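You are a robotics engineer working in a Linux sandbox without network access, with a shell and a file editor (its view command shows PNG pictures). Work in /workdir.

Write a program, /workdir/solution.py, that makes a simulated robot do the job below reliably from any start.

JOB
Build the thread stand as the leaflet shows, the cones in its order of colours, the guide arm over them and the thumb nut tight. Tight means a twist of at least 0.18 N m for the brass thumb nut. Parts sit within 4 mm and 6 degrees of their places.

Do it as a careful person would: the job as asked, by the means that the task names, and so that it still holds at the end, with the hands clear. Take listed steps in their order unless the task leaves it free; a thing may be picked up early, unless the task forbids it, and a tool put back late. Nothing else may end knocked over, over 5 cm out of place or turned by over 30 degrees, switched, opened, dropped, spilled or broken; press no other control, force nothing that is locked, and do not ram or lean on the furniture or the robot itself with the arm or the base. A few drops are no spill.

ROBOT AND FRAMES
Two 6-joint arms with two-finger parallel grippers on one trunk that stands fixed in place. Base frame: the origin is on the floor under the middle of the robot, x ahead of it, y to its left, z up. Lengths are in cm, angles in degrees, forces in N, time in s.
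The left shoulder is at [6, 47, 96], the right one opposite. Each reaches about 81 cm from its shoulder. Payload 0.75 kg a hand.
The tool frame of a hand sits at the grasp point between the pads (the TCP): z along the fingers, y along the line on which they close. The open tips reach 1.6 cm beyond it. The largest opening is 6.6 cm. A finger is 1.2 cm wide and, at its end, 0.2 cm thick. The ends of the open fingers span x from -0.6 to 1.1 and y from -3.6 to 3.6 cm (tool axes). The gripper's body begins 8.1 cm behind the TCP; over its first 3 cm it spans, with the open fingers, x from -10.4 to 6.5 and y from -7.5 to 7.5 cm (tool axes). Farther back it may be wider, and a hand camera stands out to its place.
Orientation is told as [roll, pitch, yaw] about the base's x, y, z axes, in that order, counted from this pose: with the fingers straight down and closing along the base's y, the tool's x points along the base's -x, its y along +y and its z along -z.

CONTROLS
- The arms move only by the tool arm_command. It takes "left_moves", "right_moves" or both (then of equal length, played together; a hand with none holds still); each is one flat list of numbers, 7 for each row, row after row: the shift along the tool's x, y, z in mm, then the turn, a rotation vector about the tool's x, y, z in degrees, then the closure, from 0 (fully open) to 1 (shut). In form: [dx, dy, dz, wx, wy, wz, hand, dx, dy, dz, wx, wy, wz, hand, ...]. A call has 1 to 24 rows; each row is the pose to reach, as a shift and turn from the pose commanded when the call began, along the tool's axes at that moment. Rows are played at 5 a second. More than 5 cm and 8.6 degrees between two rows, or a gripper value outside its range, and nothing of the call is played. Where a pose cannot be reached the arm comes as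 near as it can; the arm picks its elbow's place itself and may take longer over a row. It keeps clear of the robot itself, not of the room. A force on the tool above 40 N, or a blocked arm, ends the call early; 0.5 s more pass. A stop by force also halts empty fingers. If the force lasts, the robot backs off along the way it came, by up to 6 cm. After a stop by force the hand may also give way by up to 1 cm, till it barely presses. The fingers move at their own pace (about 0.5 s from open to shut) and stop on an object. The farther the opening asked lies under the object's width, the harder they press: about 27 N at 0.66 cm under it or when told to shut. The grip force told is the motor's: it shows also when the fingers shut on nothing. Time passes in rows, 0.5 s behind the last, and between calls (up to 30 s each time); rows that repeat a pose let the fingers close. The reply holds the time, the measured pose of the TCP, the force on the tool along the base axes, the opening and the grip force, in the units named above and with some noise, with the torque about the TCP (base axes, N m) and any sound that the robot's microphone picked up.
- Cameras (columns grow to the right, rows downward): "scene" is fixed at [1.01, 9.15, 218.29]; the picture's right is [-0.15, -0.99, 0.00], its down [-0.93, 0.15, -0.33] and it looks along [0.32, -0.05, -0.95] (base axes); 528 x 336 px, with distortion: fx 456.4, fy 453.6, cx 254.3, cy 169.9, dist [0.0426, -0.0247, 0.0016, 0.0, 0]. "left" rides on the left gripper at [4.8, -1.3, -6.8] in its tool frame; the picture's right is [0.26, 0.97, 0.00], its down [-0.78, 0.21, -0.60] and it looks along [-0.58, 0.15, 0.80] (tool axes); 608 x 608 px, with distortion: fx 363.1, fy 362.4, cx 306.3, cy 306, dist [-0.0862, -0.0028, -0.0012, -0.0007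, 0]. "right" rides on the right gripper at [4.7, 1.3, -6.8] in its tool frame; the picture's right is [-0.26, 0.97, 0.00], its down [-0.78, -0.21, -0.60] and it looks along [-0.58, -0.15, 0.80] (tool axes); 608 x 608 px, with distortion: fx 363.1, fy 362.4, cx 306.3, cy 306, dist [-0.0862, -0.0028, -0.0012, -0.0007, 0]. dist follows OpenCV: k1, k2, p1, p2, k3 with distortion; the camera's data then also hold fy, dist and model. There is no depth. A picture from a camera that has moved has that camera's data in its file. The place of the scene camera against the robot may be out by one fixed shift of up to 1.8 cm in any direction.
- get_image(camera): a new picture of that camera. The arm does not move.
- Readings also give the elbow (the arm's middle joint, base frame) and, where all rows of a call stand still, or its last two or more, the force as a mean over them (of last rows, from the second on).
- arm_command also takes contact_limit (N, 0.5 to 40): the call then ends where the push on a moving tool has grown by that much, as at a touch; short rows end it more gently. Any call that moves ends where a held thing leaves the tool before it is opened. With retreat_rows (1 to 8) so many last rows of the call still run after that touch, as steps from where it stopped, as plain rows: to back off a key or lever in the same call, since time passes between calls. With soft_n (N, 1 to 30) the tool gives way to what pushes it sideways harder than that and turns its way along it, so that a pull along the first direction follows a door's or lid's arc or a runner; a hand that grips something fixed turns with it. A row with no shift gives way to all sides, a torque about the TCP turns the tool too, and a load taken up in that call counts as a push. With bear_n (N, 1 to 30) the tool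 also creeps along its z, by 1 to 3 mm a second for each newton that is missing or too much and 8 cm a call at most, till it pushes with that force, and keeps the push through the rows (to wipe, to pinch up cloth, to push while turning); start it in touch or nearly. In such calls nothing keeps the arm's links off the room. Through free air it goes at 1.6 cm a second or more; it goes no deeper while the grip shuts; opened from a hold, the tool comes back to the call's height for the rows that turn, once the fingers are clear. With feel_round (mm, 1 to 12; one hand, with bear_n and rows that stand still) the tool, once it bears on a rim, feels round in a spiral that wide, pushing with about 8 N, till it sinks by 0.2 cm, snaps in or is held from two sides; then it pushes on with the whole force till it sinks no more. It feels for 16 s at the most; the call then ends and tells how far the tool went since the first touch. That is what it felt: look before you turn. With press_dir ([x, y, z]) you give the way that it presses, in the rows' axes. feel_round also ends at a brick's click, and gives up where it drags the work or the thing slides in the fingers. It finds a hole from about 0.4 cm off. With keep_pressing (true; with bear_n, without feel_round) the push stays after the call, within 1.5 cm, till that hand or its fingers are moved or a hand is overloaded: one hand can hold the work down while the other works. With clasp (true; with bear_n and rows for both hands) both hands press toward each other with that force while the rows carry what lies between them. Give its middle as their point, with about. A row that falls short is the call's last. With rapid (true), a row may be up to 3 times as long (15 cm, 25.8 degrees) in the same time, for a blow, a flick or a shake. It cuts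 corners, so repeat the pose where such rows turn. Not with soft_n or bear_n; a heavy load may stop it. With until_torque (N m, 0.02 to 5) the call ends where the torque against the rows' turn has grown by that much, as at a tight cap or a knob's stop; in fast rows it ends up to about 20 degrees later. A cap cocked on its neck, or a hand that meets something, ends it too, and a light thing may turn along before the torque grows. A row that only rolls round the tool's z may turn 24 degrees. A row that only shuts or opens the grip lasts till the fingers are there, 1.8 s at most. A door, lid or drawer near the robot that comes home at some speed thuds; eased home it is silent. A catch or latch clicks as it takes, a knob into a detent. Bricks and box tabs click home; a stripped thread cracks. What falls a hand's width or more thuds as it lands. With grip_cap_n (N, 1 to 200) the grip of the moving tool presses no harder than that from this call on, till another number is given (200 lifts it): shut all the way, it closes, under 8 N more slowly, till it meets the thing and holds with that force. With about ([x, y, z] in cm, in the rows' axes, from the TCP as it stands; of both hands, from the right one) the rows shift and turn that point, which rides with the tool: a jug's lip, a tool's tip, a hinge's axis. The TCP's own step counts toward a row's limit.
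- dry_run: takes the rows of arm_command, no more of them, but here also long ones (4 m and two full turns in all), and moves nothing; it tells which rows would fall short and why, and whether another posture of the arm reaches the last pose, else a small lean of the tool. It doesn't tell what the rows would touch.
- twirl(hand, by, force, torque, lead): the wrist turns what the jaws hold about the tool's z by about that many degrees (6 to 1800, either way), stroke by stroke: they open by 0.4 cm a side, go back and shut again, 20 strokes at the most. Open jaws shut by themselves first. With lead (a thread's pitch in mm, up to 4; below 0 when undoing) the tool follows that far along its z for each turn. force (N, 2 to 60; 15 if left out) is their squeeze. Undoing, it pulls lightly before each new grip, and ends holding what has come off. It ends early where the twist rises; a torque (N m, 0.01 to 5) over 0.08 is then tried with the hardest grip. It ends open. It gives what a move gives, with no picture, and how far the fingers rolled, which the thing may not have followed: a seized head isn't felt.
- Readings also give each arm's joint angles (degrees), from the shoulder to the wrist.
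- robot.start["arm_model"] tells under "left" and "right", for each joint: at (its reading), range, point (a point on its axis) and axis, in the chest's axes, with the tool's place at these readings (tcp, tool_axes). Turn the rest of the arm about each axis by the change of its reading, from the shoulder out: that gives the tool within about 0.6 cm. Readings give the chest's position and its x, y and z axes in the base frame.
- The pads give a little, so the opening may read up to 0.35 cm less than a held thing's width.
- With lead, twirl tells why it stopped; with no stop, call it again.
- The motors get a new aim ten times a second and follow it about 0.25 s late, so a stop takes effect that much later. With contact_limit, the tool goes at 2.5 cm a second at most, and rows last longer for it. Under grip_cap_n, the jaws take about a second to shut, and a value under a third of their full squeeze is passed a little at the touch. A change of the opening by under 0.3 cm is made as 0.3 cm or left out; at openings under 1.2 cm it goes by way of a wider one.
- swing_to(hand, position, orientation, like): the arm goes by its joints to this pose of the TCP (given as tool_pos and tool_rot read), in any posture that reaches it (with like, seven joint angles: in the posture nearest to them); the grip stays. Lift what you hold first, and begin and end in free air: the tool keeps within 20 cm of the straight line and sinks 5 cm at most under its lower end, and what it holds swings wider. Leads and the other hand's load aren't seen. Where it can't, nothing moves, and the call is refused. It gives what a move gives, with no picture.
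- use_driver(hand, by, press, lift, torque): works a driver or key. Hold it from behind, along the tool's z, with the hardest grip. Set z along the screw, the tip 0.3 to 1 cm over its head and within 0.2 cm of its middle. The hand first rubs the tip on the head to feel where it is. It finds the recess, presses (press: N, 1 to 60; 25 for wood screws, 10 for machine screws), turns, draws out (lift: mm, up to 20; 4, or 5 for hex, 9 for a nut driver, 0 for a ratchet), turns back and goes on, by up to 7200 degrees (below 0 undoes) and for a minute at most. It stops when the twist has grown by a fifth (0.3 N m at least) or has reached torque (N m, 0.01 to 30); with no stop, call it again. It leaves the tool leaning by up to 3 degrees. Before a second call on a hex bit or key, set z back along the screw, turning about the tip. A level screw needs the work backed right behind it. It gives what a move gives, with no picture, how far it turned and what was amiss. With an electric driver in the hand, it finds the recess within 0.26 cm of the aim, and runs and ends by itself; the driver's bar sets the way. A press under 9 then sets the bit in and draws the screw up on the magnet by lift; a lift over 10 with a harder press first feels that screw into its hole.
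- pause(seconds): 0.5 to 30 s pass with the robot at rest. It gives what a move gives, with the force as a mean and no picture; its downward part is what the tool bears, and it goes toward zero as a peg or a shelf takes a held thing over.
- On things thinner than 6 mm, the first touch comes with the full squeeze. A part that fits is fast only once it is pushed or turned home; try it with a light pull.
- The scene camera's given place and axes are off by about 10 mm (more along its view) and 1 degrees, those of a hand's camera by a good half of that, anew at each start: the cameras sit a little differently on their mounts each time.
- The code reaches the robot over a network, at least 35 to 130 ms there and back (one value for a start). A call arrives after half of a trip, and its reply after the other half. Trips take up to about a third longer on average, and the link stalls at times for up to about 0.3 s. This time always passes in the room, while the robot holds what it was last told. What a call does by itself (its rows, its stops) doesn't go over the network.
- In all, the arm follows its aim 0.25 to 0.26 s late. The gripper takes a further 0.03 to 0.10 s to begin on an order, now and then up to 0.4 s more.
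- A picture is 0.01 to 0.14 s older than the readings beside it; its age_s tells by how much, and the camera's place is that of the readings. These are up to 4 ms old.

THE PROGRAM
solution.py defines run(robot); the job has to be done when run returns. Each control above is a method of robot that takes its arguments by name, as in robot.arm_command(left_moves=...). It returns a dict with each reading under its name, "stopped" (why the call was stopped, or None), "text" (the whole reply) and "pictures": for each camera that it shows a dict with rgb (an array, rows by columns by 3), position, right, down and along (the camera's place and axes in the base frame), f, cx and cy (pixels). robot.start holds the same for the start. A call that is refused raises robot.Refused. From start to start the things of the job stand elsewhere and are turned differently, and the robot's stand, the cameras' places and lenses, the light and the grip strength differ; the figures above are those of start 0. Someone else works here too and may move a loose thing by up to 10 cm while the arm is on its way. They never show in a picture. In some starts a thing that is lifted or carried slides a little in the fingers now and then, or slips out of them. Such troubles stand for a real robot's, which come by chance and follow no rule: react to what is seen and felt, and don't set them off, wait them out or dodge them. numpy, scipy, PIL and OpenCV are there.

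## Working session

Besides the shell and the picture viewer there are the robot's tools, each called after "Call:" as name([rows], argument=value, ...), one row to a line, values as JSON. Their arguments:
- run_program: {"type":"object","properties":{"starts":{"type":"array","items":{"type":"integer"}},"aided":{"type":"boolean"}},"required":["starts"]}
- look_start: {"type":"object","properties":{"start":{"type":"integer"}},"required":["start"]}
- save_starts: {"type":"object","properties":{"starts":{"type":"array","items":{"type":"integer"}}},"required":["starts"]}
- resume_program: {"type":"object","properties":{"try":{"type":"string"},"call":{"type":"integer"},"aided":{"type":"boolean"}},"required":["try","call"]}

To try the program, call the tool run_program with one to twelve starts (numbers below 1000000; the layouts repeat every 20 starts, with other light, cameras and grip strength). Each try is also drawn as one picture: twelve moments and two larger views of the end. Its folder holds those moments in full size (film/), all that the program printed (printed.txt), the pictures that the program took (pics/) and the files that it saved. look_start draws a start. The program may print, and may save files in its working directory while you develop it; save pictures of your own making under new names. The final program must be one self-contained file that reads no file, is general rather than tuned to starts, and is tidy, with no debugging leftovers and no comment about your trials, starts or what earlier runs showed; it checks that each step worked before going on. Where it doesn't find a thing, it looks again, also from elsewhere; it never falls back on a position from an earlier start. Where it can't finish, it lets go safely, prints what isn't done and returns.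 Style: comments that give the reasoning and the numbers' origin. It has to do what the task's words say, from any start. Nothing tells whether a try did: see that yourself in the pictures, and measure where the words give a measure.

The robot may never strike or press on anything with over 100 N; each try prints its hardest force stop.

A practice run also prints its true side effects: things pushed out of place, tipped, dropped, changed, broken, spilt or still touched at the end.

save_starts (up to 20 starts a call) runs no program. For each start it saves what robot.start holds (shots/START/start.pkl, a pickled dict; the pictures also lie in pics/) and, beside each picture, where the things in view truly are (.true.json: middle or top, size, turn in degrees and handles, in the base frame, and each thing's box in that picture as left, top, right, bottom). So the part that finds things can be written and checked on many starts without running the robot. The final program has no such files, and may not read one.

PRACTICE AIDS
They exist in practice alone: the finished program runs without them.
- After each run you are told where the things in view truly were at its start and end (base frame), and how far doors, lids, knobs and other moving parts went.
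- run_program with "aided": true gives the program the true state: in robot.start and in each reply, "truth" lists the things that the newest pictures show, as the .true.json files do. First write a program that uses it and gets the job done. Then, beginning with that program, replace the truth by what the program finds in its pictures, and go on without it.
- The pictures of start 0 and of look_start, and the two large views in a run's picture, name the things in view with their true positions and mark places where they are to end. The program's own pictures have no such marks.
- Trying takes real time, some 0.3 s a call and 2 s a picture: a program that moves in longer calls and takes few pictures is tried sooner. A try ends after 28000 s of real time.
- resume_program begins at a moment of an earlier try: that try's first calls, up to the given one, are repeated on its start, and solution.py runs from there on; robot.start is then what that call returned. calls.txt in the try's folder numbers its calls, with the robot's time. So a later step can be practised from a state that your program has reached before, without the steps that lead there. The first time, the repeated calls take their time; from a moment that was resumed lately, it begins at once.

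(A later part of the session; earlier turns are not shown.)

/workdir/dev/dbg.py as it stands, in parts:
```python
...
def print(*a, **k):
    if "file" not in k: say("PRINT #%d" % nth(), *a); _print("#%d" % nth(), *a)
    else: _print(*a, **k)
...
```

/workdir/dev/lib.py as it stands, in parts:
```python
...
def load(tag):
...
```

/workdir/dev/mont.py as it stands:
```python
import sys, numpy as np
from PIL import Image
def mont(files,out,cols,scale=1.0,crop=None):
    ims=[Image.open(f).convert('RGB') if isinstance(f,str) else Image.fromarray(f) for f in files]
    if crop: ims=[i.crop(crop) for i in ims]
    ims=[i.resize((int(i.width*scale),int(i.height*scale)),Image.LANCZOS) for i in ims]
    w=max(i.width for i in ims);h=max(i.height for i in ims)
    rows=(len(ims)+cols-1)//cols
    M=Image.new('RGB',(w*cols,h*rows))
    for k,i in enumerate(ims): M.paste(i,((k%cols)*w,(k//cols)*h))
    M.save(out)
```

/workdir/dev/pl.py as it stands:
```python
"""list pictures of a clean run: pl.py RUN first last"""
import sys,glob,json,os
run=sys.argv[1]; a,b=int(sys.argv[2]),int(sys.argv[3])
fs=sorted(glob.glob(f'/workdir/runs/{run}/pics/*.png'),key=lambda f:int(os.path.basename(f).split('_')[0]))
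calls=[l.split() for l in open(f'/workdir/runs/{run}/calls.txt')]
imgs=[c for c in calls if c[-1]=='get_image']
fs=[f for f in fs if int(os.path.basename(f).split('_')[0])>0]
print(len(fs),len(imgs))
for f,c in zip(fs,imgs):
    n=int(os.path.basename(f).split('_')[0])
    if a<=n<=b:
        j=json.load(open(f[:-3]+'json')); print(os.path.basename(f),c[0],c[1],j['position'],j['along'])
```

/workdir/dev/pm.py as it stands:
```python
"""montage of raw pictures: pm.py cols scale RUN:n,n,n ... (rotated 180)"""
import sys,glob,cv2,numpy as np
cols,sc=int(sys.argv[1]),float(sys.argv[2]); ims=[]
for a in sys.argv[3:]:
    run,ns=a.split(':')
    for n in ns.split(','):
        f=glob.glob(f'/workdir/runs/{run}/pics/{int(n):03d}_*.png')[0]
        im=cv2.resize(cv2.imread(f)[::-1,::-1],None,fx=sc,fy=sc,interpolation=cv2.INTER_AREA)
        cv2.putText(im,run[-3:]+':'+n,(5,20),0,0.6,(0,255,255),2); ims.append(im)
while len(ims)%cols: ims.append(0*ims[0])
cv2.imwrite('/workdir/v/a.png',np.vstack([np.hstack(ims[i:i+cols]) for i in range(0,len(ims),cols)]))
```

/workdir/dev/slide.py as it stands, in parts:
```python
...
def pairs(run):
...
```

```bash
cd /workdir; cat > dev/slide3.py <<'EOF'
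import sys,glob,os,cv2,numpy as np
from slide import pairs
ims=[]
for run in sys.argv[1:]:
    fs=sorted(glob.glob(f'/workdir/runs/{run}/pics/*.png'),key=lambda f:int(os.path.basename(f).split('_')[0]))
    for a,b in pairs(run):
        p=fs[fs.index(a)-1]
        im=np.hstack([cv2.imread(x)[::-1,::-1][170:470,190:420] for x in (p,a,b)])
        im=cv2.resize(im,None,fx=.62,fy=.62,interpolation=cv2.INTER_AREA); im[:,-3:]=255
        for y in range(20,186,30): im[y,::3]=(0,255,255)
        cv2.putText(im,run[-3:]+':'+os.path.basename(a)[:3],(5,14),0,0.45,(0,255,255),1); ims.append(im)
while len(ims)%4: ims.append(0*ims[0])
cv2.imwrite('/workdir/v/a.png',np.vstack([np.hstack(ims[i:i+4]) for i in range(0,len(ims),4)]))
EOF
cd dev; python slide3.py 032_start201 032_start207; cat ../src/c_vision.py
```

```text
# ---------------------------------------------------------------------------------------------
# Pictures: colour classes, edges, and the fit of a shape to them
# ---------------------------------------------------------------------------------------------

def above(value, limit, softness):
    return np.clip(0.5 + (value - limit) / (2 * softness), 0, 1)


def pick(image, px):
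    return cv2.remap(image, px.astype(np.float32), None, cv2.INTER_LINEAR, borderMode=cv2.BORDER_CONSTANT)


class View:
    """One picture, and the maps that are drawn from it."""
    # Brightness, and red-green and yellow-blue weighted up: shadows change the first, things all three.
    CHANNELS = np.array([[0.33, 0.34, 0.33], [0.7, -0.7, 0.0], [0.45, 0.45, -0.9]], np.float32)

    def __init__(self, picture):
        self.rgb, self.lens = np.asarray(picture["rgb"], np.float32), Lens(picture)
        self.size = np.array(self.rgb.shape[1::-1])
        self.colour = cv2.GaussianBlur(self.rgb @ self.CHANNELS.T, (0, 0), 0.7)
        self.grain = 0.74 * float(np.median(np.abs(self.colour[2:, :, 0] - self.colour[:-2, :, 0])))
        self.free = np.ones(self.rgb.shape[:2], np.float32)  # 0 where the fingers are
        self.bench_colour, self.maps = np.full(3, 160, np.float32), {}

    def inside(self, px, border=4):
        return ((px > border) & (px < self.size - 1 - border)).all(-1)

    def balanced(self):
        """Log colour against the bench's grey, which takes out exposure and colour cast."""
        if "balanced" not in self.maps:
            self.maps["balanced"] = np.log((cv2.GaussianBlur(self.rgb, (0, 0), 1.0) + 6) / (self.bench_colour + 6))
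        return self.maps["balanced"]

    def paint(self, name):
        """How surely each pixel is of a colour class; the limits lie halfway between bench and part."""
        if name not in self.maps:
            tone = self.balanced()
            light, chroma, blue = tone.max(2), tone.max(2) - tone.min(2), tone[..., 2] - tone[..., 0]
            self.maps[name] = {
                "black": lambda: above(-light, 0.65, 0.15) * above(-chroma, -0.4, 0.1),
                "white": lambda: above(light, 0.12, 0.06) * above(-chroma, -0.25, 0.08),
                "slate": lambda: above(blue, 0.11, 0.04) * above(-chroma, -0.55, 0.1) * above(light, -1.0, 0.15),
                "vivid": lambda: above(chroma, 0.42, 0.12) * above(light, -1.1, 0.15),
            }[name]()
        return self.maps[name]

    def field(self, paint, level):
        """For the coarse search, at 1 / 2 ** level of the size: the colour class's slope (1 across a clean
        border) and the direction of edges as a doubled angle (of length 1 on a clean edge)."""
        if (paint, level) not in self.maps:
            def shrunk(image, scale):
                return cv2.resize(image, None, fx=1 / scale, fy=1 / scale, interpolation=cv2.INTER_AREA)

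            def slopes(image):
                return cv2.Sobel(image, -1, 1, 0) / 8, cv2.Sobel(image, -1, 0, 1) / 8

            fine = 2 ** max(level - 1, 0)
            gx, gy = slopes(shrunk(self.colour, fine))
            xx, xy, yy = (gx * gx).sum(2), (gx * gy).sum(2), (gy * gy).sum(2)
            floor = 2 * self.grain / fine + 0.025 * shrunk(self.colour[..., 0], fine) + 0.5
            lines = shrunk(np.dstack([xx - yy, 2 * xy]) / (xx + yy + floor ** 2)[..., None], 2 ** level / fine)
            borders = np.dstack(slopes(shrunk(self.paint(paint), 2 ** level))) if paint else np.zeros_like(lines)
            # The ends of the rods, which have no colour class, are best seen in front of the fingers.
            free = cv2.erode(shrunk(self.free, 2 ** level), np.ones((3, 3)))[..., None] if paint else 1
            self.maps[paint, level] = cv2.GaussianBlur(np.dstack([3.5 * borders, 1.3 * lines]) * free, (0, 0), 1.1)
        return self.maps[paint, level]

    def steps_across(self, px, normal, reach):
        """Sub-pixel offsets of the colour steps along each normal, and their strengths (0 to 1)."""
        line = px[:, None] + normal[:, None] * np.arange(-reach - 2, reach + 3)[None, :, None]
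        along = np.c_[-normal[:, 1], normal[:, 0]][:, None]
        strips = [cv2.remap(self.colour, (line + along * u).astype(np.float32), None, cv2.INTER_LINEAR,
                            borderMode=cv2.BORDER_REPLICATE) for u in (-1.5, 0, 1.5)]
        mean = sum(strips) / 3
        slope = np.linalg.norm(mean[:, 2:] - mean[:, :-2], axis=2) / 2
        # A step counts for less if it is lost in the grain or crosses the predicted edge.
        crossing = np.linalg.norm(strips[2] - strips[0], axis=2)[:, 1:-1] / 3
        floor = 1.5 * self.grain + 0.012 * mean[:, 1:-1, 0] + 0.3
        strength = slope ** 2 / (slope ** 2 + (2 * crossing) ** 2 + (2 * floor) ** 2)
        left, mid, right = slope[:, :-2], slope[:, 1:-1], slope[:, 2:]
        peak = (mid > left) & (mid >= right)
        shift = np.where(peak, 0.5 * (left - right) / np.minimum(left - 2 * mid + right, -1e-6), 0)
        # Of two steps close together the steeper one is more likely the thing's own edge.
        rank = np.sqrt(mid / (cv2.dilate(mid, np.ones((1, 9), np.uint8)) + 1e-6))
        return np.arange(-reach, reach + 1) + shift, np.where(peak, strength[:, 1:-1] * rank, 0)


def hidden_by(screens, eye, points):
    """Which points the screens, each (shape, pose, margin), hide from the eye."""
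    hidden = np.zeros(len(points), bool)
    for shape, place, margin in screens if len(points) else ():
        back = inv(place)
        hidden |= shape.hides(apply(back, eye), apply(back, points), margin)
    return hidden


class Edges:
    """The edge samples of one placed shape that a camera can see."""

    def __init__(self, view, camera, shape, place, screens):
        self.view, self.camera = view, camera
        to_camera, eye = inv(camera) @ place, apply(inv(place), camera[:3, 3])
        index, outline = shape.showing(eye)
        mouths = shape.points + shape.sunk[:, None] * UP
        keep = ~shape.hides(eye, mouths[index], -0.03)
        index, outline = index[keep], outline[keep]
        local = apply(to_camera, shape.points[index])
        keep = (local[:, 2] > 1) & view.inside(view.lens.project(local))
        keep[keep] = ~hidden_by(screens, camera[:3, 3], apply(place, mouths[index[keep]]))
        self.share = keep.sum() / max(len(keep), 1)
        self.index, outline = index[keep], outline[keep]
        self.points = shape.points[self.index]
        self.px = view.lens.project(local[keep])
        step = view.lens.project(apply(to_camera, self.points + shape.steps[self.index])) - self.px
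        length = np.linalg.norm(step, axis=1) + 1e-9
        self.normal = np.c_[step[:, 1], -step[:, 0]] / length[:, None]
        self.weight = np.minimum(length / 8, 1.0)  # samples nearer than 8 pixels share their errors
        # Normals point outward: away from the face that is turned to the eye.
        left, right = shape.left[self.index], shape.right[self.index]
        rays = unit(eye - self.points + 1e-9)
        outward = left * np.abs((right * rays).sum(1))[:, None] + right * np.abs((left * rays).sum(1))[:, None]
        out = view.lens.project(apply(to_camera, self.points + 0.02 * unit(outward + 1e-9))) - self.px
        self.normal *= np.where((out * self.normal).sum(1) < 0, -1, 1)[:, None]
        # The rim is the part of the outline with no more of the shape itself behind it.
        beyond = eye + 3 * (self.points + 0.12 * unit(outward + 1e-9) - eye)
        self.rim = outline & ~shape.hides(eye, beyond, 0.0)
        # Errors that samples share, however many there are: blur shifts or fattens the outline by some 0.4
        # pixels, the thing may be a little fatter than its model, and each 2.5 cm of edge has an error of its own.
        self.rough = shape.rough * view.lens.f[0] / local[keep, 2]
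        sides = np.round(np.arctan2(*self.normal.T) / (math.pi / 2)) % 4
        patch = np.unique(np.floor(self.points / 2.5 + 0.3) @ [4, 400, 40000] + sides, return_inverse=True)[1]
        self.shared = np.c_[0.4 * self.normal, 0.4 * self.rim, 0.5 * self.rough * outline,
                            np.eye(patch.max(initial=-1) + 1)[patch] * np.hypot(0.25, self.rough)[:, None]]

    def motion(self, place):
        """Each sample's pixel, and how a twist of the shape moves it (samples x 2 x 6)."""
        world = apply(place, self.points)
        local = apply(inv(self.camera), world)
        px = self.view.lens.project(local)
        slope = np.stack([self.view.lens.project(local + 0.01 * axis) - px for axis in self.camera[:3, :3]], 2) / 0.01
        return px, np.concatenate([slope, np.cross((world - place[:3, 3])[:, None], slope)], 2)

    def search(self, paint, place, root, rng):
        """The twist, within the doubt `root` @ normal noise, that lays the samples best on the picture.

        A swarm of guesses is scored on ever sharper maps; the best of each round breed the next."""
        chosen = rng.choice(len(self.px), min(len(self.px), 160), False, self.weight / self.weight.sum())
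        px, slope = (a[chosen] for a in self.motion(place))
        slope = (slope @ root).reshape(-1, 6)
        stiffness = slope.T @ slope / len(px)  # squared pixels for each unit of doubt
        nx, ny = self.normal[chosen].T
        rim = self.rim[chosen]
        pattern = np.c_[-nx * rim, -ny * rim, nx * nx - ny * ny, 2 * nx * ny].astype(np.float32)
        top = int(np.clip(round(math.log2(math.sqrt(np.trace(stiffness)) / 4 + 1e-9)), 0, 3))
        swarm = 1.3 * rng.standard_normal((2500, 6))
        for level, width in [(top, 2.0)] + [(k, 1.2) for k in range(top, -1, -1)] + [(0, 0.6)]:
            spots = (px + (swarm @ slope.T).reshape(len(swarm), -1, 2) + 0.5) / 2 ** level - 0.5
            score = pick(self.view.field(paint, level), spots).reshape(len(swarm), -1) @ pattern.ravel() / len(px)
            best = swarm[np.argsort(0.008 * (swarm ** 2).sum(1) - score)[:30]]
            step = np.linalg.cholesky(np.linalg.inv(4 * np.eye(6) + stiffness / (width * 2 ** level) ** 2))
            swarm = np.vstack([best, np.repeat(best, 30, 0) + rng.standard_normal((900, 6)) @ step.T])
        return root @ swarm[0]

    def match(self, place, steps, width):
        """Information and pull on the shape's twist from the colour steps within `width` pixels."""
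        px, slope = self.motion(place)
        miss = steps[0] - ((px - self.px) * self.normal).sum(1)[:, None]
        share = steps[1] * np.exp(-0.5 * miss ** 2 / (width ** 2 + 0.5 * self.rough[:, None] ** 2))
        total = share.sum(1)
        self.support = total / (total + 0.25)
        rows = np.c_[(slope * self.normal[..., None]).sum(1), self.shared]
        weighted = rows.T * self.weight * self.support / max(0.8 * width, 1.0) ** 2
        H, pull = weighted @ rows, weighted @ ((share * miss).sum(1) / (total + 1e-9))
        gain = H[:6, 6:] @ np.linalg.inv(H[6:, 6:] + np.eye(len(H) - 6))
        return H[:6, :6] - gain @ H[6:, :6], pull[:6] - gain @ pull[6:]


class Fit:
    """Where a picture shows a shape that is expected at `place`, with the covariance `doubt`.

    From 0 to 1: `share` of its edges is in view, `support` of those lies on edges of the picture, and `contrast`
    of its rim parts its colour class from another. `blur` is the doubt in pixels, and `surprise` how many
    standard deviations from the expected place the shape was found."""
    LEAST = 5  # independent samples, 40 pixels of edge; with fewer the shape counts as out of view

    def __init__(self, view, camera, shape, paint, place, doubt, screens, rng):
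        self.in_view = False
        self.support = self.contrast = self.share = self.evidence = self.surprise = 0.0
        values, vectors = np.linalg.eigh(doubt)
        root = vectors * np.sqrt(np.maximum(values, 0))
        expected, edges = place, Edges(view, camera, shape, place, screens)
        if edges.weight.sum() < self.LEAST:
            return
        self.in_view, self.share = True, edges.share
        self.blur = math.sqrt(((edges.motion(place)[1] @ root) ** 2).sum() / len(edges.px))
        for scale in [1.0] * (self.blur > 2) + [5 / self.blur] * (self.blur > 15):
            place = nudged(place, edges.search(paint, place, root * scale, rng))
            edges = Edges(view, camera, shape, place, screens)
            if edges.weight.sum() < self.LEAST:
                return
        steps = view.steps_across(edges.px, edges.normal, 8)
        for width in (2.5, 2.5, 1.8, 1.8, 1.2, 1.2, 1.2):
            H, pull = edges.match(place, steps, width)
            so_far = twist_between(expected, place)
            doubts = np.linalg.solve(np.eye(6) + root.T @ H @ root, root.T @ (pull + H @ so_far))
            place = nudged(expected, root @ doubts)
        self.information, self.pull = edges.match(place, steps, 1.2)
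        self.place, self.edges, self.surprise, self.share = place, edges, np.linalg.norm(doubts), edges.share
        self.support = np.average(edges.support, weights=edges.weight)
        self.evidence = edges.weight @ (edges.support - 0.25)  # grain and clutter alone give a support of 0.25
        if paint and edges.rim.any():
            px, normal = edges.motion(place)[0][edges.rim], edges.normal[edges.rim]
            inner, outer = (pick(view.paint(paint), (px + s * normal)[None])[0] for s in (-3, 3))
            self.contrast = np.average(inner - outer, weights=edges.weight[edges.rim])
```

View /workdir/v/a.png

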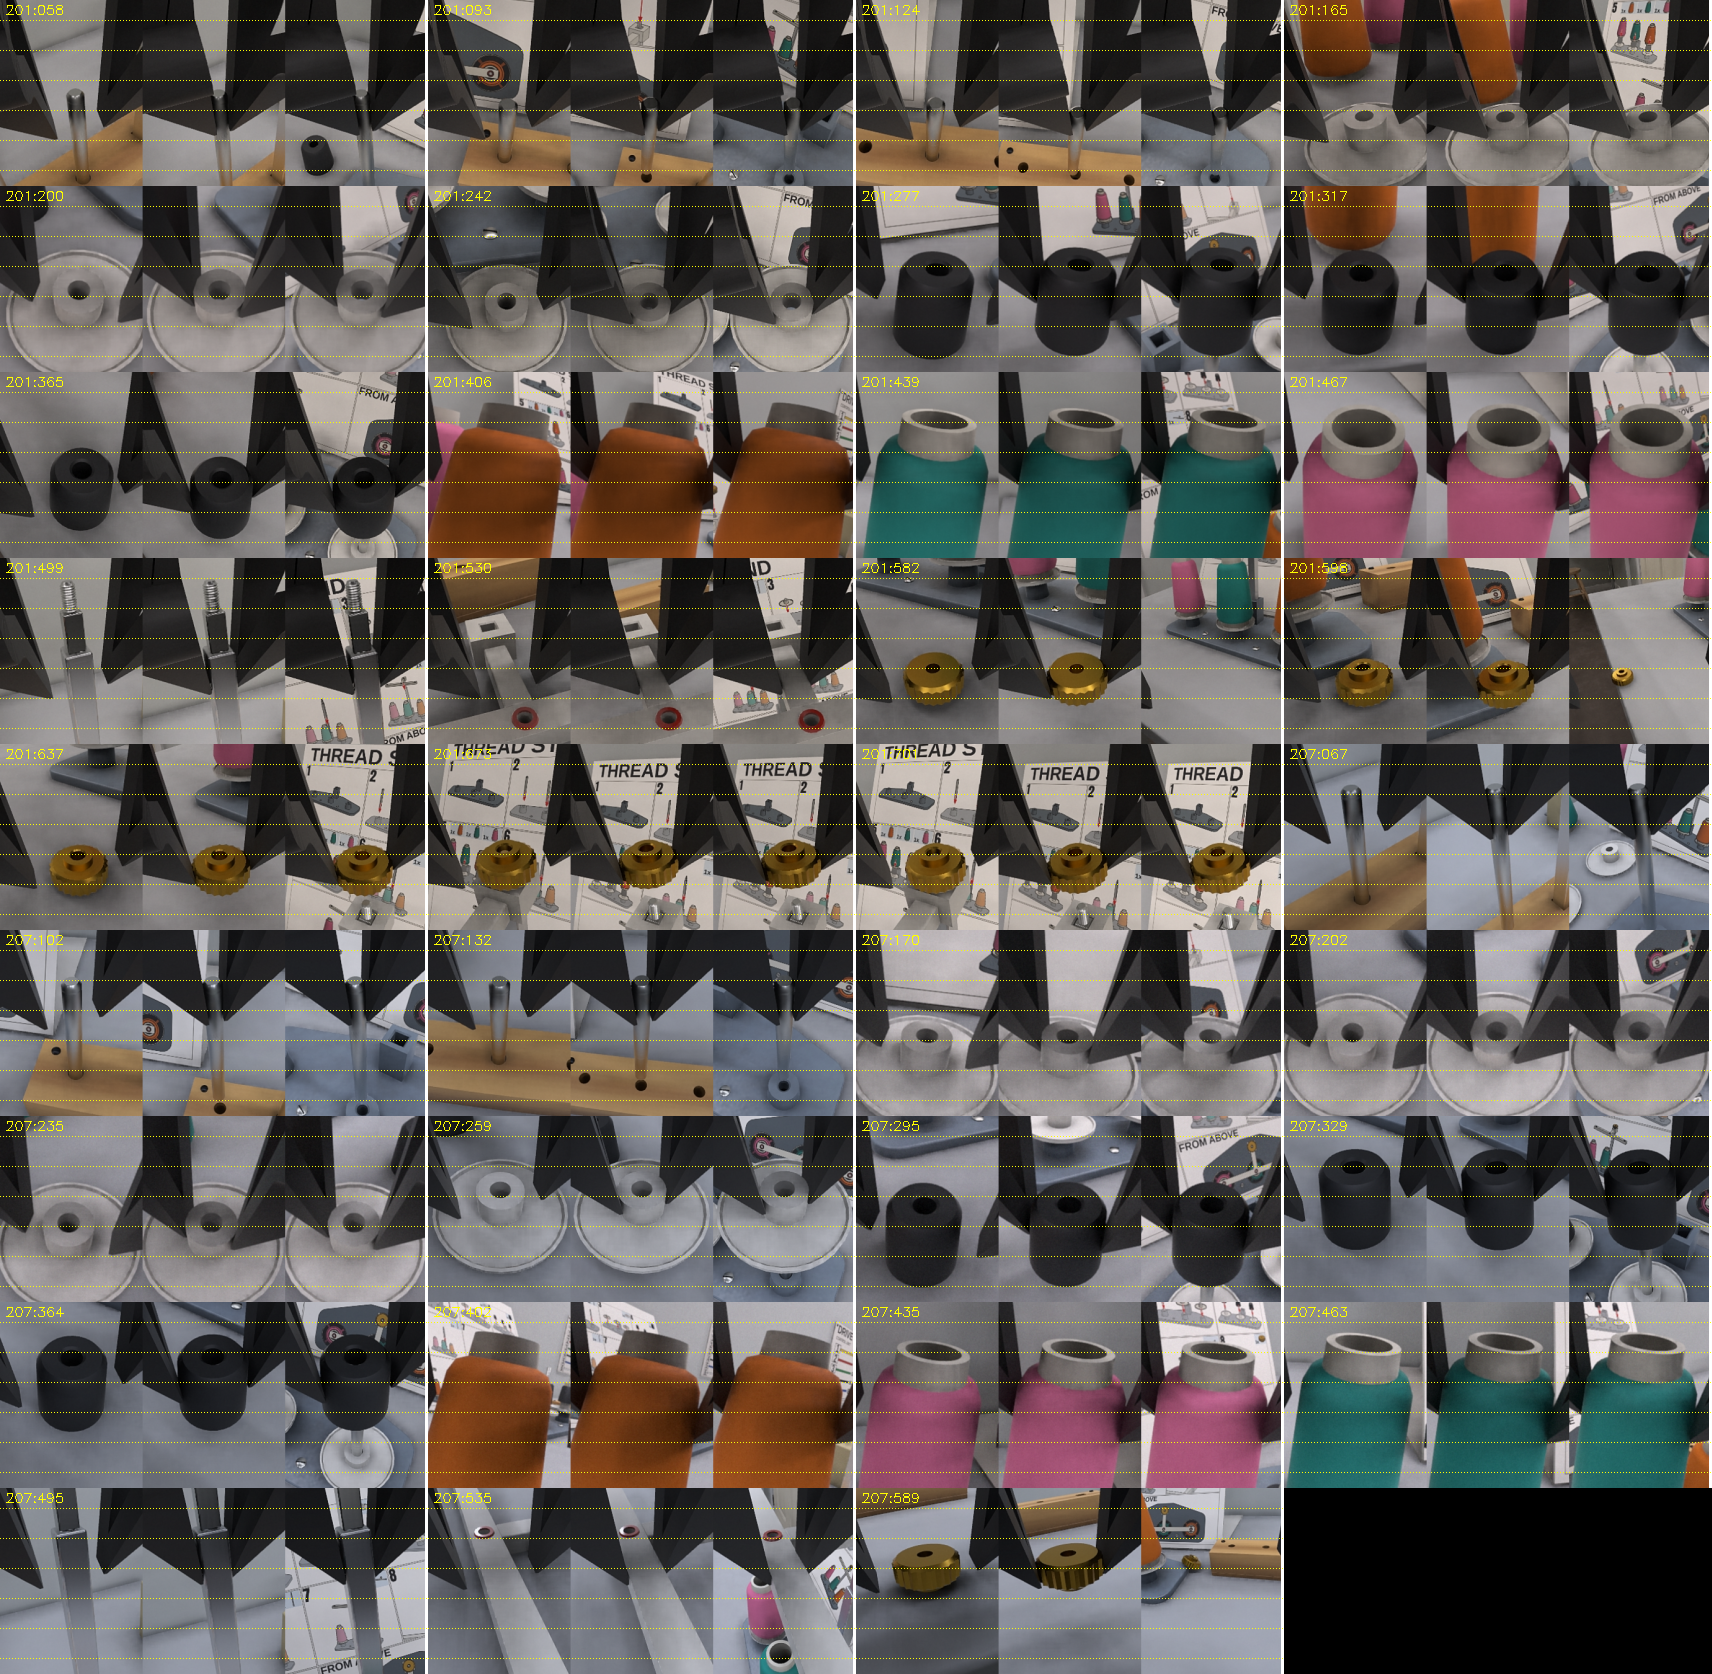

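```bash
cd /workdir; python dev/pl.py 032_start201 598 640; cat dev/lib.py | head -40; cat dev/py; cat > dev/routes.py <<'EOF'
import pickle,sys,glob,re,numpy as np
for d in sorted(glob.glob('/workdir/runs/03[03]_*')+glob.glob('/workdir/runs/028_*')):
    log=[l for l in pickle.load(open(d+'/log.pkl','rb')) if 'refused' not in l[2]]
    txt=open(d+'/dbg.txt').read()
    out=[]
    for m in re.finditer(r'PUT #(\d+)',txt):
        n=int(m.group(1)); t=list(re.finditer(r'TAKE #\d+ (\w+) .*?\] (\w+) tilt (\d+)',txt[:m.start()]))[-1]
        if t.group(1)[:4] not in sys.argv[1:]: continue
        side=t.group(2); P=[log[n][2][side+'_tool_pos']] if side+'_tool_pos' in log[n][2] else []
        k=n+1
        while log[k][0]!='get_image': P.append(log[k][2][side+'_tool_pos']); k+=1
        p0=[l[2][side+'_tool_pos'] for l in log[n-3:n+1] if side+'_tool_pos' in l[2]][-1]
        print(d[-12:],t.group(1),side[0],t.group(3),' '.join('(%.0f,%.0f,%.0f)'%(p[0],p[1],p[2]-74) for p in [p0]+P))
EOF
python dev/routes.py thum guid | sort -k2,2 | cut -c1-170
```

```text
303 303
598_right.png 550 745.5 [31.88, -14.85, 82.97] [0.8194, -0.332, -0.4674]
605_right.png 556 755.7 [23.47, -31.39, 91.28] [0.266, 0.8368, -0.4785]
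610_right.png 561 764.2 [20.03, -13.23, 84.66] [0.7595, 0.2877, -0.5834]
612_right.png 563 766.2 [19.95, -12.87, 82.41] [0.7614, 0.285, -0.5823]
614_right.png 565 768.4 [19.98, -12.81, 81.03] [0.7618, 0.2867, -0.581]
620_right.png 571 777.0 [15.03, -16.29, 96.91] [0.5359, 0.3191, -0.7817]
625_right.png 576 783.9 [20.11, -12.2, 84.91] [0.7582, 0.2926, -0.5827]
629_right.png 580 789.5 [28.0, -8.7, 84.74] [0.5914, 0.5665, -0.5739]
632_right.png 582 791.5 [28.25, -8.57, 82.76] [0.5894, 0.5645, -0.5779]
634_right.png 584 793.2 [28.47, -8.53, 81.06] [0.5926, 0.5692, -0.5699]
637_right.png 587 796.7 [28.51, -8.54, 83.93] [0.593, 0.5703, -0.5684]
import glob,pickle,os,sys,time,json
from PIL import Image
SRC=sorted(glob.glob('/workdir/src/*.py'))
for _f in SRC: exec(compile(open(_f).read(),_f,'exec'))
from mont import mont
np.set_printoptions(precision=2,suppress=True,linewidth=170)
def rundir(tag): return sorted(glob.glob(f'/workdir/runs/{tag}'+('' if 'start' in tag else '*')))[0]
def load(tag):
    d=rundir(tag); log=pickle.load(open(d+'/log.pkl','rb'))
    files=sorted(glob.glob(d+'/pics/*.png'),key=lambda f:int(os.path.basename(f).split('_')[0]))
    files=[f for f in files if not os.path.basename(f).startswith('000')]; k=0
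    for c in log[0][2].get('pictures',{}): log[0][2]['pictures'][c]['file']=f'{d}/pics/000_{c}.png'
    for name,kw,r in log[1:]:
        for c,p in (r.get('pictures') or {}).items():
            if k<len(files): p['file']=files[k]
            k+=1
    return log
def withrgb(p):
    p=dict(p); p['rgb']=np.array(Image.open(p['file']).convert('RGB')); return p
def overlay(shot,scale=1,crop=None,extra=()):
    im=cv2.resize(shot.view.rgb.astype(np.uint8),None,fx=scale,fy=scale,interpolation=cv2.INTER_CUBIC)
    for t,f in shot.fits.items():
        if not hasattr(f,'edges'): continue
        ok=t in shot.seen or t=='fingers'
        for p,s in zip(f.edges.motion(f.place)[0],f.edges.support):
            cv2.circle(im,tuple(np.round(((p+.5)*scale-.5)*8).astype(int)),6,((0,255,0) if s>.4 else (255,0,0)) if ok else (0,120,255),-1,cv2.LINE_AA,3)
    for P,c in extra:
        for p in shot.pixels(P): cv2.circle(im,tuple(np.round(((p+.5)*scale-.5)*8).astype(int)),6,c,-1,cv2.LINE_AA,3)
    im=im[::-1,::-1]
    if crop: im=im[int(crop[1]*scale):int(crop[3]*scale),int(crop[0]*scale):int(crop[2]*scale)]
    return np.ascontiguousarray(im)
NAMES={'spindle':SPINDLE,'cone dish':DISH,'tapered sleeve':SLEEVE,'overlock cone':CONE,'square mast':MAST,'brass thumb nut':NUT,'thread guide arm':GUIDE,'thread stand leaflet':LEAFLET}
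def truth_places(truth):
    out=[]
    for t in truth:
        if t['name'] not in NAMES: continue
        k=NAMES[t['name']]; c=np.array(t['centre'][:2]+[t['foot_top_z'][0]-74]); R=np.eye(3)
        if k is GUIDE: R=rz(t['yaw']+90); c=c+R@[2.75,0,0]
        if k is LEAFLET: R=rz(t['yaw']+90); c=c-R@[9.65,0,0]
        out.append((k,pose(R,c)))
#!/bin/bash
cd /workdir/dev; OMP_NUM_THREADS=1 OPENBLAS_NUM_THREADS=1 PYTHONPATH=/workdir/dev:$PYTHONPATH python "$@"
028_start114 guid12 r 28 (41,-31,5) (41,-31,9) (54,-15,48) (45,-0,29) (45,-0,27)
028_start115 guid12 r 20 (45,-41,5) (45,-41,14) (49,-13,31) (52,-10,27)
028_start119 guid12 r 36 (42,-33,5) (53,-17,30) (49,-0,27)
030_start121 guid12 r 20 (40,-33,5) (40,-33,13) (44,-8,31) (47,-5,27)
030_start122 guid12 r 36 (44,-27,5) (40,-30,14) (47,-26,19) (53,-23,23) (56,-22,26) (60,-23,27) (49,-7,34) (51,-4,27)
030_start124 guid12 r 20 (35,-30,5) (34,-30,14) (42,-5,31) (44,-2,27)
028_start100 guid13 r 43 (47,-32,5) (55,-19,30) (55,-6,27)
028_start103 guid13 r 43 (47,-41,5) (57,-25,30) (55,-6,28)
028_start105 guid13 l 20 (32,5,5) (32,5,14) (44,8,31) (47,5,27)
028_start105 guid13 r 50 (36,-20,5) (31,-24,9) (40,-13,41) (43,3,28) (46,6,27)
028_start105 guid13 r 50 (46,5,27) (46,5,27) (43,2,37) (31,5,12) (31,5,4)
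028_start106 guid13 l 36 (38,-10,5) (38,-10,18) (22,-10,34) (46,11,31) (52,5,27)
028_start106 guid13 r 28 (69,-31,18) (69,-31,18) (66,-32,20) (48,-21,40) (32,-18,12) (38,-11,3)
028_start106 guid13 r 28 (69,-31,4) (69,-31,5) (70,-31,7) (69,-31,9) (69,-31,11) (69,-31,13) (69,-31,15) (69,-31,18)
028_start112 guid13 r 36 (34,-27,5) (34,-27,21) (49,-3,27)
028_start116 guid13 r 28 (40,-23,5) (40,-23,13) (45,-7,35) (45,-1,31) (45,-1,28)
028_start118 guid13 r 20 (41,-34,5) (41,-34,8) (47,-19,21) (43,-5,35) (42,-5,35) (44,-2,27)
030_start109 guid13 r 20 (42,-24,5) (42,-23,14) (44,-8,32) (42,-5,36) (45,-2,27)
030_start117 guid13 r 20 (34,-23,5) (34,-23,21) (42,-5,31) (44,-2,27)
030_start128 guid13 r 20 (34,-28,5) (34,-29,14) (42,-5,36) (44,-2,27)
030_start130 guid13 r 20 (37,-27,5) (43,-10,32) (40,-8,42) (44,-2,28)
030_start133 guid13 r 20 (40,-24,5) (40,-24,6) (40,-24,15) (43,-10,32) (42,-8,36) (45,-6,27)
033_start201 guid13 r 20 (40,-33,5) (40,-33,14) (44,-8,31) (47,-6,27)
033_start202 guid13 r 36 (44,-28,5) (36,-32,16) (41,-21,21) (41,-11,25) (39,-4,27) (39,-2,26) (43,-12,35) (51,-4,27)
033_start203 guid13 r 43 (48,-41,5) (57,-25,30) (55,-6,27)
/030_start51 guid6 r 10 (43,-28,5) (35,-32,17) (45,-30,45) (42,-10,32) (45,-7,27)
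033_start207 guid7 r 10 (37,-32,5) (37,-33,21) (45,-7,27)
028_start105 thum10 l 20 (36,-3,5) (36,-3,5) (33,0,13) (24,-3,44) (44,11,34) (50,5,27)
028_start105 thum10 r 20 (51,-7,6) (43,-3,10) (35,-3,5)
030_start109 thum10 r 36 (29,8,5) (25,-3,9) (42,-17,25) (50,-0,34) (50,-0,27)
030_start122 thum10 r 28 (36,1,6) (31,-6,8) (42,-10,38) (48,-10,38) (55,-4,27)
030_start128 thum10 r 28 (33,-6,5) (34,-6,29) (50,0,27)
033_start201 thum10 r 20 (34,-11,5) (34,-11,9) (40,-15,42) (50,-6,27)
033_start202 thum10 r 28 (36,1,6) (31,-6,7) (42,-10,38) (48,-10,38) (55,-5,27)
030_start130 thum11 r 28 (59,-22,5) (59,-22,14) (47,-3,31) (50,-0,27)
028_start106 thum12 r 50 (42,-36,5) (58,-15,27) (55,5,26)
028_start114 thum13 l 20 (34,-5,5) (34,-5,6) (33,-6,21) (50,5,31) (50,5,27)
028_start115 thum13 r 28 (35,-30,5) (35,-30,14) (52,-13,36) (55,-10,27)
028_start119 thum13 r 50 (36,-22,5) (36,-20,13) (36,-22,21) (55,5,27)
030_start121 thum13 r 20 (34,-10,5) (34,-11,9) (40,-15,43) (50,-6,27)
030_start124 thum13 l 36 (30,-6,5) (30,-6,6) (28,9,16) (46,3,40) (50,-1,27)
/030_start51 thum7 r 28 (31,-30,5) (31,-30,21) (50,-5,27)
028_start116 thum7 l 28 (34,-3,5) (34,-3,5) (34,-3,21) (50,5,31) (51,5,27)
028_start103 thum8 l 50 (52,20,5) (51,19,14) (60,17,20) (65,14,24) (60,1,31) (60,1,27)
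028_start112 thum8 l 43 (41,-2,5) (41,-2,10) (29,-9,31) (49,6,33) (55,0,27)
030_start117 thum8 l 28 (33,-9,5) (33,-9,5) (33,-9,9) (40,10,43) (50,-0,27)
030_start133 thum8 l 36 (33,-0,5) (28,9,6) (39,11,20) (42,9,41) (50,1,27)
033_start203 thum8 l 50 (52,20,5) (52,19,14) (61,17,20) (65,14,24) (60,1,31) (60,1,27)
033_start207 thum8 r 28 (30,-31,5) (46,-19,30) (50,-5,26)
028_start100 thum9 r 50 (47,-10,5) (46,-10,21) (55,-7,27) (61,-7,30) (60,-1,27)
028_start118 thum9 r 28 (34,-4,5) (34,-4,21) (47,-2,31) (50,1,27)
```

```bash
cd /workdir; python - <<'EOF'
import pickle
s=pickle.load(open('shots/0/start.pkl','rb'))
print(s['arm_model']['right']['range'])
EOF
cat dev/sim.py | head -70; cat dev/m9.py; cat dev/ed.py; ls runs/033_start202 runs/033_start201; grep CHECKPOINT runs/033*/dbg.txt | grep nut
```

```text
[[-175.0, 175.0], [-104.0, 70.0], [0.0, 0.0], [2.0, 178.0], [-175.0, 175.0], [-105.0, 126.0], [-175.0, 175.0]]
"""Planner-only simulation from a post-survey checkpoint. usage: sim.py seed0 seed1 [layouts]; seed 0 = no perturbation"""
from lib import *
CK={int(d.split('start')[1])%20:os.path.basename(d)+'/ck_spindle.pkl' for d in sorted(glob.glob('/workdir/runs/028_*')+glob.glob('/workdir/runs/030_*'))}
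OUT=[]; G={}
import lib
def print(*a): OUT.append(" ".join(map(str,a)))
lib.print=print
def _play(s,commands):
    s.command=commands[-1]; q=s.q
    for _ in range(3): q=s.command-s.band(q,s.way)
    s.q=q; s.width=s.grip.width-0.1 if s.closure>0.99 else s.opening
def _swing(s,q,splits=3): s.command,s.way=s.swing_command(q,s.q); s.q=q; s.synced=True
Arm.play,Arm.swing,Arm.learn=_play,_swing,lambda *a:None
Arm.settle=lambda s,goal,*a,**k: s.line(goal)
class FS: pass
def _look(job,*arms):
    f=FS(); f.seen=set(job.scene.things)
    for t in job.scene.things:
        t.sightings+=1
        if t in G.get('moved',{}): t.place=G['moved'].pop(t)
        t.misses=0
    return [f]
Hands.look=_look; Hands.check_load=lambda *a,**k:None; Hands.blind_side=lambda *a: np.array([.01,0,0])
def disturb(job,thing):
    rng=G['rng']
    for _ in range(200):
        p=pose(None,rz(rng.uniform(0,360))[:,0]*rng.uniform(3,10))@thing.place@pose(rz(rng.uniform(-20,20)))
        pts=apply(p,thing.kind.shape.points[::3])
        if pts[:,0].min()>24.5 and pts[:,1].max()<36 and pts[:,1].min()>-42 and Room(job.scene,[thing]).distances(np.c_[pts,np.zeros(len(pts))]).min()>1.0:
            G['moved']={thing:p}; print('MOVED',thing.kind.name,thing.place[:2,3].round(),p[:2,3].round()); return
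_take=Hands.take
def take(job,thing,st):
    if not thing.seat:
        G['n']-=1
        if G['n']==0: disturb(job,thing)
    G['takes']+=1; G['worst']=max(G['worst'],st.cost); _take(job,thing,st)
Hands.take=take
_put=Hands.put
def put(job,seat,st):
    G['worst']=max(G['worst'],st.cost)
    if not seat.parent: print('relay',st.arm.load.kind.name,seat.place[:2,3].round())
    if not job.watcher and seat.parent: print('unwatched',st.arm.load.kind.name)
    return _put(job,seat,st)
Hands.put=put
def sim(layout,seed):
    job,=unpickle(CK[layout]); OUT.clear(); t0=time.process_time()
    G.update(rng=np.random.default_rng(100*seed+layout),takes=0,worst=0,moved={}); G['n']=G['rng'].integers(1,12) if seed else -1
    if seed:
        for a in job.arms: a.errors[a.ZEROS]+=G['rng'].normal(0,[.7,.7,.7,2,2,2])
    ok='ok  '
    try:
        for kind in STEPS: job.install(kind)
        Spanner(job,job.scene.one(NUT))
    except Trouble as t: ok='FAIL'; print(t)
    msgs=[m for i,m in enumerate(OUT) if m not in OUT[:i]]
    sys.stdout.write('%s L%d s%d takes %d worst %.1f cpu %.0f | %s\n'%(ok,layout,seed,G['takes'],G['worst'],time.process_time()-t0,'; '.join(msgs))); sys.stdout.flush()
    return job
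if __name__=='__main__':
    for seed in range(int(sys.argv[1]),int(sys.argv[2])):
        for layout in list(map(int,sys.argv[3:])) or range(20): sim(layout,seed)
def main(robot):
    """Drops parts on purpose to try the recovery."""
    x, y, _ = [t["centre"] for t in robot.start["truth"] if "mast" in t["name"]][0]
    mode = 0 if (x, y) == (50, -34.5) else 1 if (x, y) == (50, -39.5) else 2
    say("MODE", mode, os.getcwd())
    done = set()
    def drop(arm):
        say("DROP #%d" % nth(), tag(arm.load), arm.load.world[:3, 3]); done.add(arm.load.kind)
        arm.set_opening(arm.grip.width + 1.2); arm.set_opening(0)
    def before_check(job, arm, watcher=None, slide=0.0, turn=0.0):
        k = arm.load.kind
        if k in done: return
        if mode == 0 and SEAT[0] is None: drop(arm)
        if mode == 1 and SEAT[0] is not None and SEAT[0].parent and (slide == 0.05 or slide == 0): drop(arm)
        if mode == 2 and k in (DISH, CONE, GUIDE) and slide == 0.04: BLIND[0] = arm.load; done.add(k); say("BLIND", tag(arm.load))
        if mode == 2 and k in (SLEEVE, NUT) and slide == 0.04: drop(arm)
    BLIND = [None]; measure = Scene.measure
    Scene.measure = lambda sc, shot, thing, *a, **k: False if thing is BLIND[0] and thing.holder else measure(sc, shot, thing, *a, **k)
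    wrap(Job, "lay_down", before=lambda job, arm: say("LAYDOWN #%d" % nth()), after=lambda *a: BLIND.__setitem__(0, None))
    wrap(Hands, "check_load", before=before_check)
    Job.tighten = lambda job: setattr(job, "tight", True)
    globals()["SPARE_TRIES"] = 4
    real_run(robot)
def sub(f,a,b,n=1):
    p='/workdir/src/'+f if f[1]=='_' else '/workdir/dev/'+f
    s=open(p).read(); assert s.count(a)>=1,(f,a); assert n==0 or s.count(a)==n,(f,a,s.count(a)); open(p,'w').write(s.replace(a,b))
def between(f,a,b,new):
    """replace from the start of a up to (not including) b"""
    p='/workdir/src/'+f; s=open(p).read(); i=s.index(a); j=s.index(b,i+1) if b else len(s); open(p,'w').write(s[:i]+new+s[j:])
runs/033_start201:
calls.txt
ck_arm.pkl
ck_cone.pkl
ck_dish.pkl
ck_mast.pkl
ck_nut.pkl
ck_sleeve.pkl
ck_spindle.pkl
dbg.txt
film
film.png
log.pkl
o001.jpg
o002.jpg
o003.jpg
o004.jpg
o005.jpg
o006.jpg
o007.jpg
o008.jpg
o009.jpg
o010.jpg
o011.jpg
o012.jpg
o013.jpg
o014.jpg
o015.jpg
o016.jpg
o017.jpg
o018.jpg
o019.jpg
o020.jpg
o021.jpg
o022.jpg
o023.jpg
o024.jpg
o025.jpg
o026.jpg
o027.jpg
o028.jpg
o029.jpg
o030.jpg
o031.jpg
o032.jpg
o033.jpg
o034.jpg
o035.jpg
o036.jpg
o037.jpg
o038.jpg
o039.jpg
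o040.jpg
o041.jpg
o042.jpg
o043.jpg
o044.jpg
o045.jpg
o046.jpg
o047.jpg
o048.jpg
o049.jpg
o050.jpg
o051.jpg
o052.jpg
o053.jpg
o054.jpg
o055.jpg
o056.jpg
o057.jpg
o058.jpg
o059.jpg
o060.jpg
o061.jpg
o062.jpg
o063.jpg
o064.jpg
o065.jpg
o066.jpg
o067.jpg
o068.jpg
o069.jpg
o070.jpg
o071.jpg
o072.jpg
o073.jpg
o074.jpg
o075.jpg
o076.jpg
o077.jpg
o078.jpg
o079.jpg
o080.jpg
o081.jpg
o082.jpg
o083.jpg
o084.jpg
o085.jpg
o086.jpg
o087.jpg
o088.jpg
o089.jpg
o090.jpg
o091.jpg
o092.jpg
o093.jpg
o094.jpg
o095.jpg
o096.jpg
o097.jpg
o098.jpg
o099.jpg
o100.jpg
o101.jpg
o102.jpg
o103.jpg
o104.jpg
o105.jpg
o106.jpg
o107.jpg
o108.jpg
o109.jpg
o110.jpg
o111.jpg
o112.jpg
o113.jpg
o114.jpg
o115.jpg
o116.jpg
o117.jpg
o118.jpg
o119.jpg
o120.jpg
o121.jpg
o122.jpg
o123.jpg
o124.jpg
o125.jpg
o126.jpg
o127.jpg
o128.jpg
o129.jpg
o130.jpg
o131.jpg
o132.jpg
o133.jpg
o134.jpg
o135.jpg
o136.jpg
o137.jpg
o138.jpg
o139.jpg
o140.jpg
o141.jpg
o142.jpg
o143.jpg
o144.jpg
o145.jpg
o146.jpg
o147.jpg
o148.jpg
o149.jpg
o150.jpg
o151.jpg
o152.jpg
o153.jpg
o154.jpg
o155.jpg
o156.jpg
o157.jpg
o158.jpg
o159.jpg
o160.jpg
o161.jpg
o162.jpg
o163.jpg
o164.jpg
o165.jpg
o166.jpg
o167.jpg
o168.jpg
o169.jpg
o170.jpg
o171.jpg
o172.jpg
o173.jpg
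o174.jpg
o175.jpg
o176.jpg
o177.jpg
o178.jpg
o179.jpg
o180.jpg
o181.jpg
o182.jpg
o183.jpg
o184.jpg
o185.jpg
o186.jpg
o187.jpg
o188.jpg
o189.jpg
o190.jpg
o191.jpg
o192.jpg
o193.jpg
o194.jpg
o195.jpg
o196.jpg
o197.jpg
o198.jpg
o199.jpg
o200.jpg
o201.jpg
o202.jpg
o203.jpg
o204.jpg
o205.jpg
o206.jpg
o207.jpg
o208.jpg
o209.jpg
o210.jpg
o211.jpg
o212.jpg
o213.jpg
o214.jpg
o215.jpg
o216.jpg
o217.jpg
o218.jpg
o219.jpg
o220.jpg
o221.jpg
o222.jpg
o223.jpg
o224.jpg
o225.jpg
o226.jpg
o227.jpg
o228.jpg
o229.jpg
o230.jpg
o231.jpg
o232.jpg
o233.jpg
o234.jpg
o235.jpg
o236.jpg
o237.jpg
o238.jpg
o239.jpg
o240.jpg
o241.jpg
o242.jpg
o243.jpg
o244.jpg
o245.jpg
o246.jpg
o247.jpg
o248.jpg
pics
printed.txt
snap
solution.py

runs/033_start202:
calls.txt
ck_arm.pkl
ck_cone.pkl
ck_dish.pkl
ck_mast.pkl
ck_nut.pkl
ck_sleeve.pkl
ck_spindle.pkl
dbg.txt
film
film.png
log.pkl
o001.jpg
o002.jpg
o003.jpg
o004.jpg
o005.jpg
o006.jpg
o007.jpg
o008.jpg
o009.jpg
o010.jpg
o011.jpg
o012.jpg
o013.jpg
o014.jpg
o015.jpg
o016.jpg
o017.jpg
o018.jpg
o019.jpg
o020.jpg
o021.jpg
o022.jpg
o023.jpg
o024.jpg
o025.jpg
o026.jpg
o027.jpg
o028.jpg
o029.jpg
o030.jpg
o031.jpg
o032.jpg
o033.jpg
o034.jpg
o035.jpg
o036.jpg
o037.jpg
o038.jpg
o039.jpg
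o040.jpg
o041.jpg
o042.jpg
o043.jpg
o044.jpg
o045.jpg
o046.jpg
o047.jpg
o048.jpg
o049.jpg
o050.jpg
o051.jpg
o052.jpg
o053.jpg
o054.jpg
o055.jpg
o056.jpg
o057.jpg
o058.jpg
o059.jpg
o060.jpg
o061.jpg
o062.jpg
o063.jpg
o064.jpg
o065.jpg
o066.jpg
o067.jpg
o068.jpg
o069.jpg
o070.jpg
o071.jpg
o072.jpg
o073.jpg
o074.jpg
o075.jpg
o076.jpg
o077.jpg
o078.jpg
o079.jpg
o080.jpg
o081.jpg
o082.jpg
o083.jpg
o084.jpg
o085.jpg
o086.jpg
o087.jpg
o088.jpg
o089.jpg
o090.jpg
o091.jpg
o092.jpg
o093.jpg
o094.jpg
o095.jpg
o096.jpg
o097.jpg
o098.jpg
o099.jpg
o100.jpg
o101.jpg
o102.jpg
o103.jpg
o104.jpg
o105.jpg
o106.jpg
o107.jpg
o108.jpg
o109.jpg
o110.jpg
o111.jpg
o112.jpg
o113.jpg
o114.jpg
o115.jpg
o116.jpg
o117.jpg
o118.jpg
o119.jpg
o120.jpg
o121.jpg
o122.jpg
o123.jpg
o124.jpg
o125.jpg
o126.jpg
o127.jpg
o128.jpg
o129.jpg
o130.jpg
o131.jpg
o132.jpg
o133.jpg
o134.jpg
o135.jpg
o136.jpg
o137.jpg
o138.jpg
o139.jpg
o140.jpg
o141.jpg
o142.jpg
o143.jpg
o144.jpg
o145.jpg
o146.jpg
o147.jpg
o148.jpg
o149.jpg
o150.jpg
o151.jpg
o152.jpg
o153.jpg
o154.jpg
o155.jpg
o156.jpg
o157.jpg
o158.jpg
o159.jpg
o160.jpg
o161.jpg
o162.jpg
o163.jpg
o164.jpg
o165.jpg
o166.jpg
o167.jpg
o168.jpg
o169.jpg
o170.jpg
o171.jpg
o172.jpg
o173.jpg
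o174.jpg
o175.jpg
o176.jpg
o177.jpg
o178.jpg
o179.jpg
o180.jpg
o181.jpg
o182.jpg
o183.jpg
o184.jpg
o185.jpg
o186.jpg
o187.jpg
o188.jpg
o189.jpg
o190.jpg
o191.jpg
o192.jpg
o193.jpg
o194.jpg
o195.jpg
o196.jpg
o197.jpg
o198.jpg
o199.jpg
o200.jpg
o201.jpg
o202.jpg
o203.jpg
o204.jpg
o205.jpg
o206.jpg
o207.jpg
o208.jpg
o209.jpg
o210.jpg
o211.jpg
o212.jpg
o213.jpg
o214.jpg
o215.jpg
o216.jpg
o217.jpg
o218.jpg
o219.jpg
o220.jpg
o221.jpg
o222.jpg
o223.jpg
o224.jpg
o225.jpg
o226.jpg
o227.jpg
o228.jpg
o229.jpg
o230.jpg
o231.jpg
o232.jpg
o233.jpg
o234.jpg
o235.jpg
o236.jpg
o237.jpg
o238.jpg
o239.jpg
o240.jpg
o241.jpg
o242.jpg
o243.jpg
o244.jpg
o245.jpg
o246.jpg
o247.jpg
o248.jpg
o249.jpg
o250.jpg
o251.jpg
o252.jpg
o253.jpg
o254.jpg
o255.jpg
pics
printed.txt
snap
solution.py
runs/033_start201/dbg.txt:CHECKPOINT nut call 533
runs/033_start202/dbg.txt:CHECKPOINT nut call 540
runs/033_start203/dbg.txt:CHECKPOINT nut call 530
runs/033_start207/dbg.txt:CHECKPOINT nut call 526
```

```bash
cd /workdir; cp -r src dev/src_032; python dev/pl.py 032_start207 590 700 | head -30; python dev/pm.py 4 0.65 032_start207:594,597,600,603 032_start201:587,591,605,610 2>&1 | tail -1
```

```text
370 370
594_right.png 545 781.5 [24.53, -31.99, 90.89] [0.7972, 0.309, -0.5186]
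597_left.png 548 786.5 [22.62, -8.42, 96.8] [0.6342, -0.5615, -0.5315]
599_right.png 550 789.9 [30.28, -39.72, 90.92] [0.5114, 0.6889, -0.5138]
601_left.png 552 792.8 [27.24, -3.94, 96.27] [0.4831, -0.7075, -0.5159]
604_left.png 555 799.1 [28.98, 8.27, 116.05] [0.4328, -0.0004, -0.9014]
606_left.png 557 801.9 [28.82, 10.81, 109.01] [0.7905, -0.0579, -0.6097]
608_left.png 559 804.0 [22.67, 26.72, 112.6] [0.5394, -0.3434, -0.7689]
611_left.png 561 806.1 [28.39, 26.01, 118.38] [0.355, 0.1052, -0.929]
613_left.png 563 808.3 [43.27, 29.36, 116.83] [0.4865, 0.068, -0.871]
615_left.png 565 812.7 [48.37, 28.1, 114.75] [0.1236, -0.4727, -0.8726]
618_right.png 568 820.7 [28.99, -8.14, 115.11] [0.4753, -0.0942, -0.8748]
620_right.png 570 823.5 [29.19, -10.71, 108.59] [0.8278, -0.0036, -0.5609]
622_right.png 572 825.9 [23.07, -26.95, 112.43] [0.5832, 0.2781, -0.7632]
624_right.png 574 828.1 [28.85, -25.93, 117.56] [0.3623, -0.2108, -0.9079]
626_right.png 576 830.5 [43.64, -29.13, 116.17] [0.4858, -0.1717, -0.857]
628_right.png 578 835.6 [48.3, -27.74, 114.6] [0.1733, 0.3879, -0.9053]
630_right.png 580 840.5 [39.47, -43.76, 91.37] [0.0941, 0.8621, -0.498]
632_left.png 582 844.1 [27.28, -3.91, 96.86] [0.4834, -0.7116, -0.5097]
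634_right.png 584 847.5 [30.37, -28.95, 96.74] [0.6015, 0.1873, -0.7766]
637_left.png 586 849.2 [27.25, -3.92, 96.51] [0.4838, -0.7105, -0.511]
641_left.png 590 856.3 [29.02, 8.29, 116.06] [0.4306, -0.0006, -0.9026]
643_left.png 592 859.0 [28.66, 10.82, 108.9] [0.7949, -0.0591, -0.6039]
645_left.png 594 861.0 [22.67, 26.79, 112.61] [0.5395, -0.347, -0.767]
647_left.png 596 863.1 [28.44, 26.02, 118.36] [0.3589, 0.1038, -0.9275]
649_left.png 598 865.3 [43.33, 29.37, 116.9] [0.4861, 0.0675, -0.8714]
651_left.png 600 869.9 [48.42, 28.09, 114.68] [0.1191, -0.4749, -0.872]
654_right.png 603 877.8 [28.97, -7.78, 115.17] [0.4731, -0.0973, -0.8756]
656_right.png 605 880.7 [29.1, -10.81, 108.61] [0.8296, -0.0003, -0.5584]
658_right.png 607 883.2 [23.03, -26.92, 112.41] [0.5833, 0.2766, -0.7637]
IndexError: list index out of range
```

```bash
cd /workdir; python dev/pm.py 4 0.65 032_start207:594,597,599,630,634,620 032_start201:587,591,605,610,620,625
```

```text
(no output)
```

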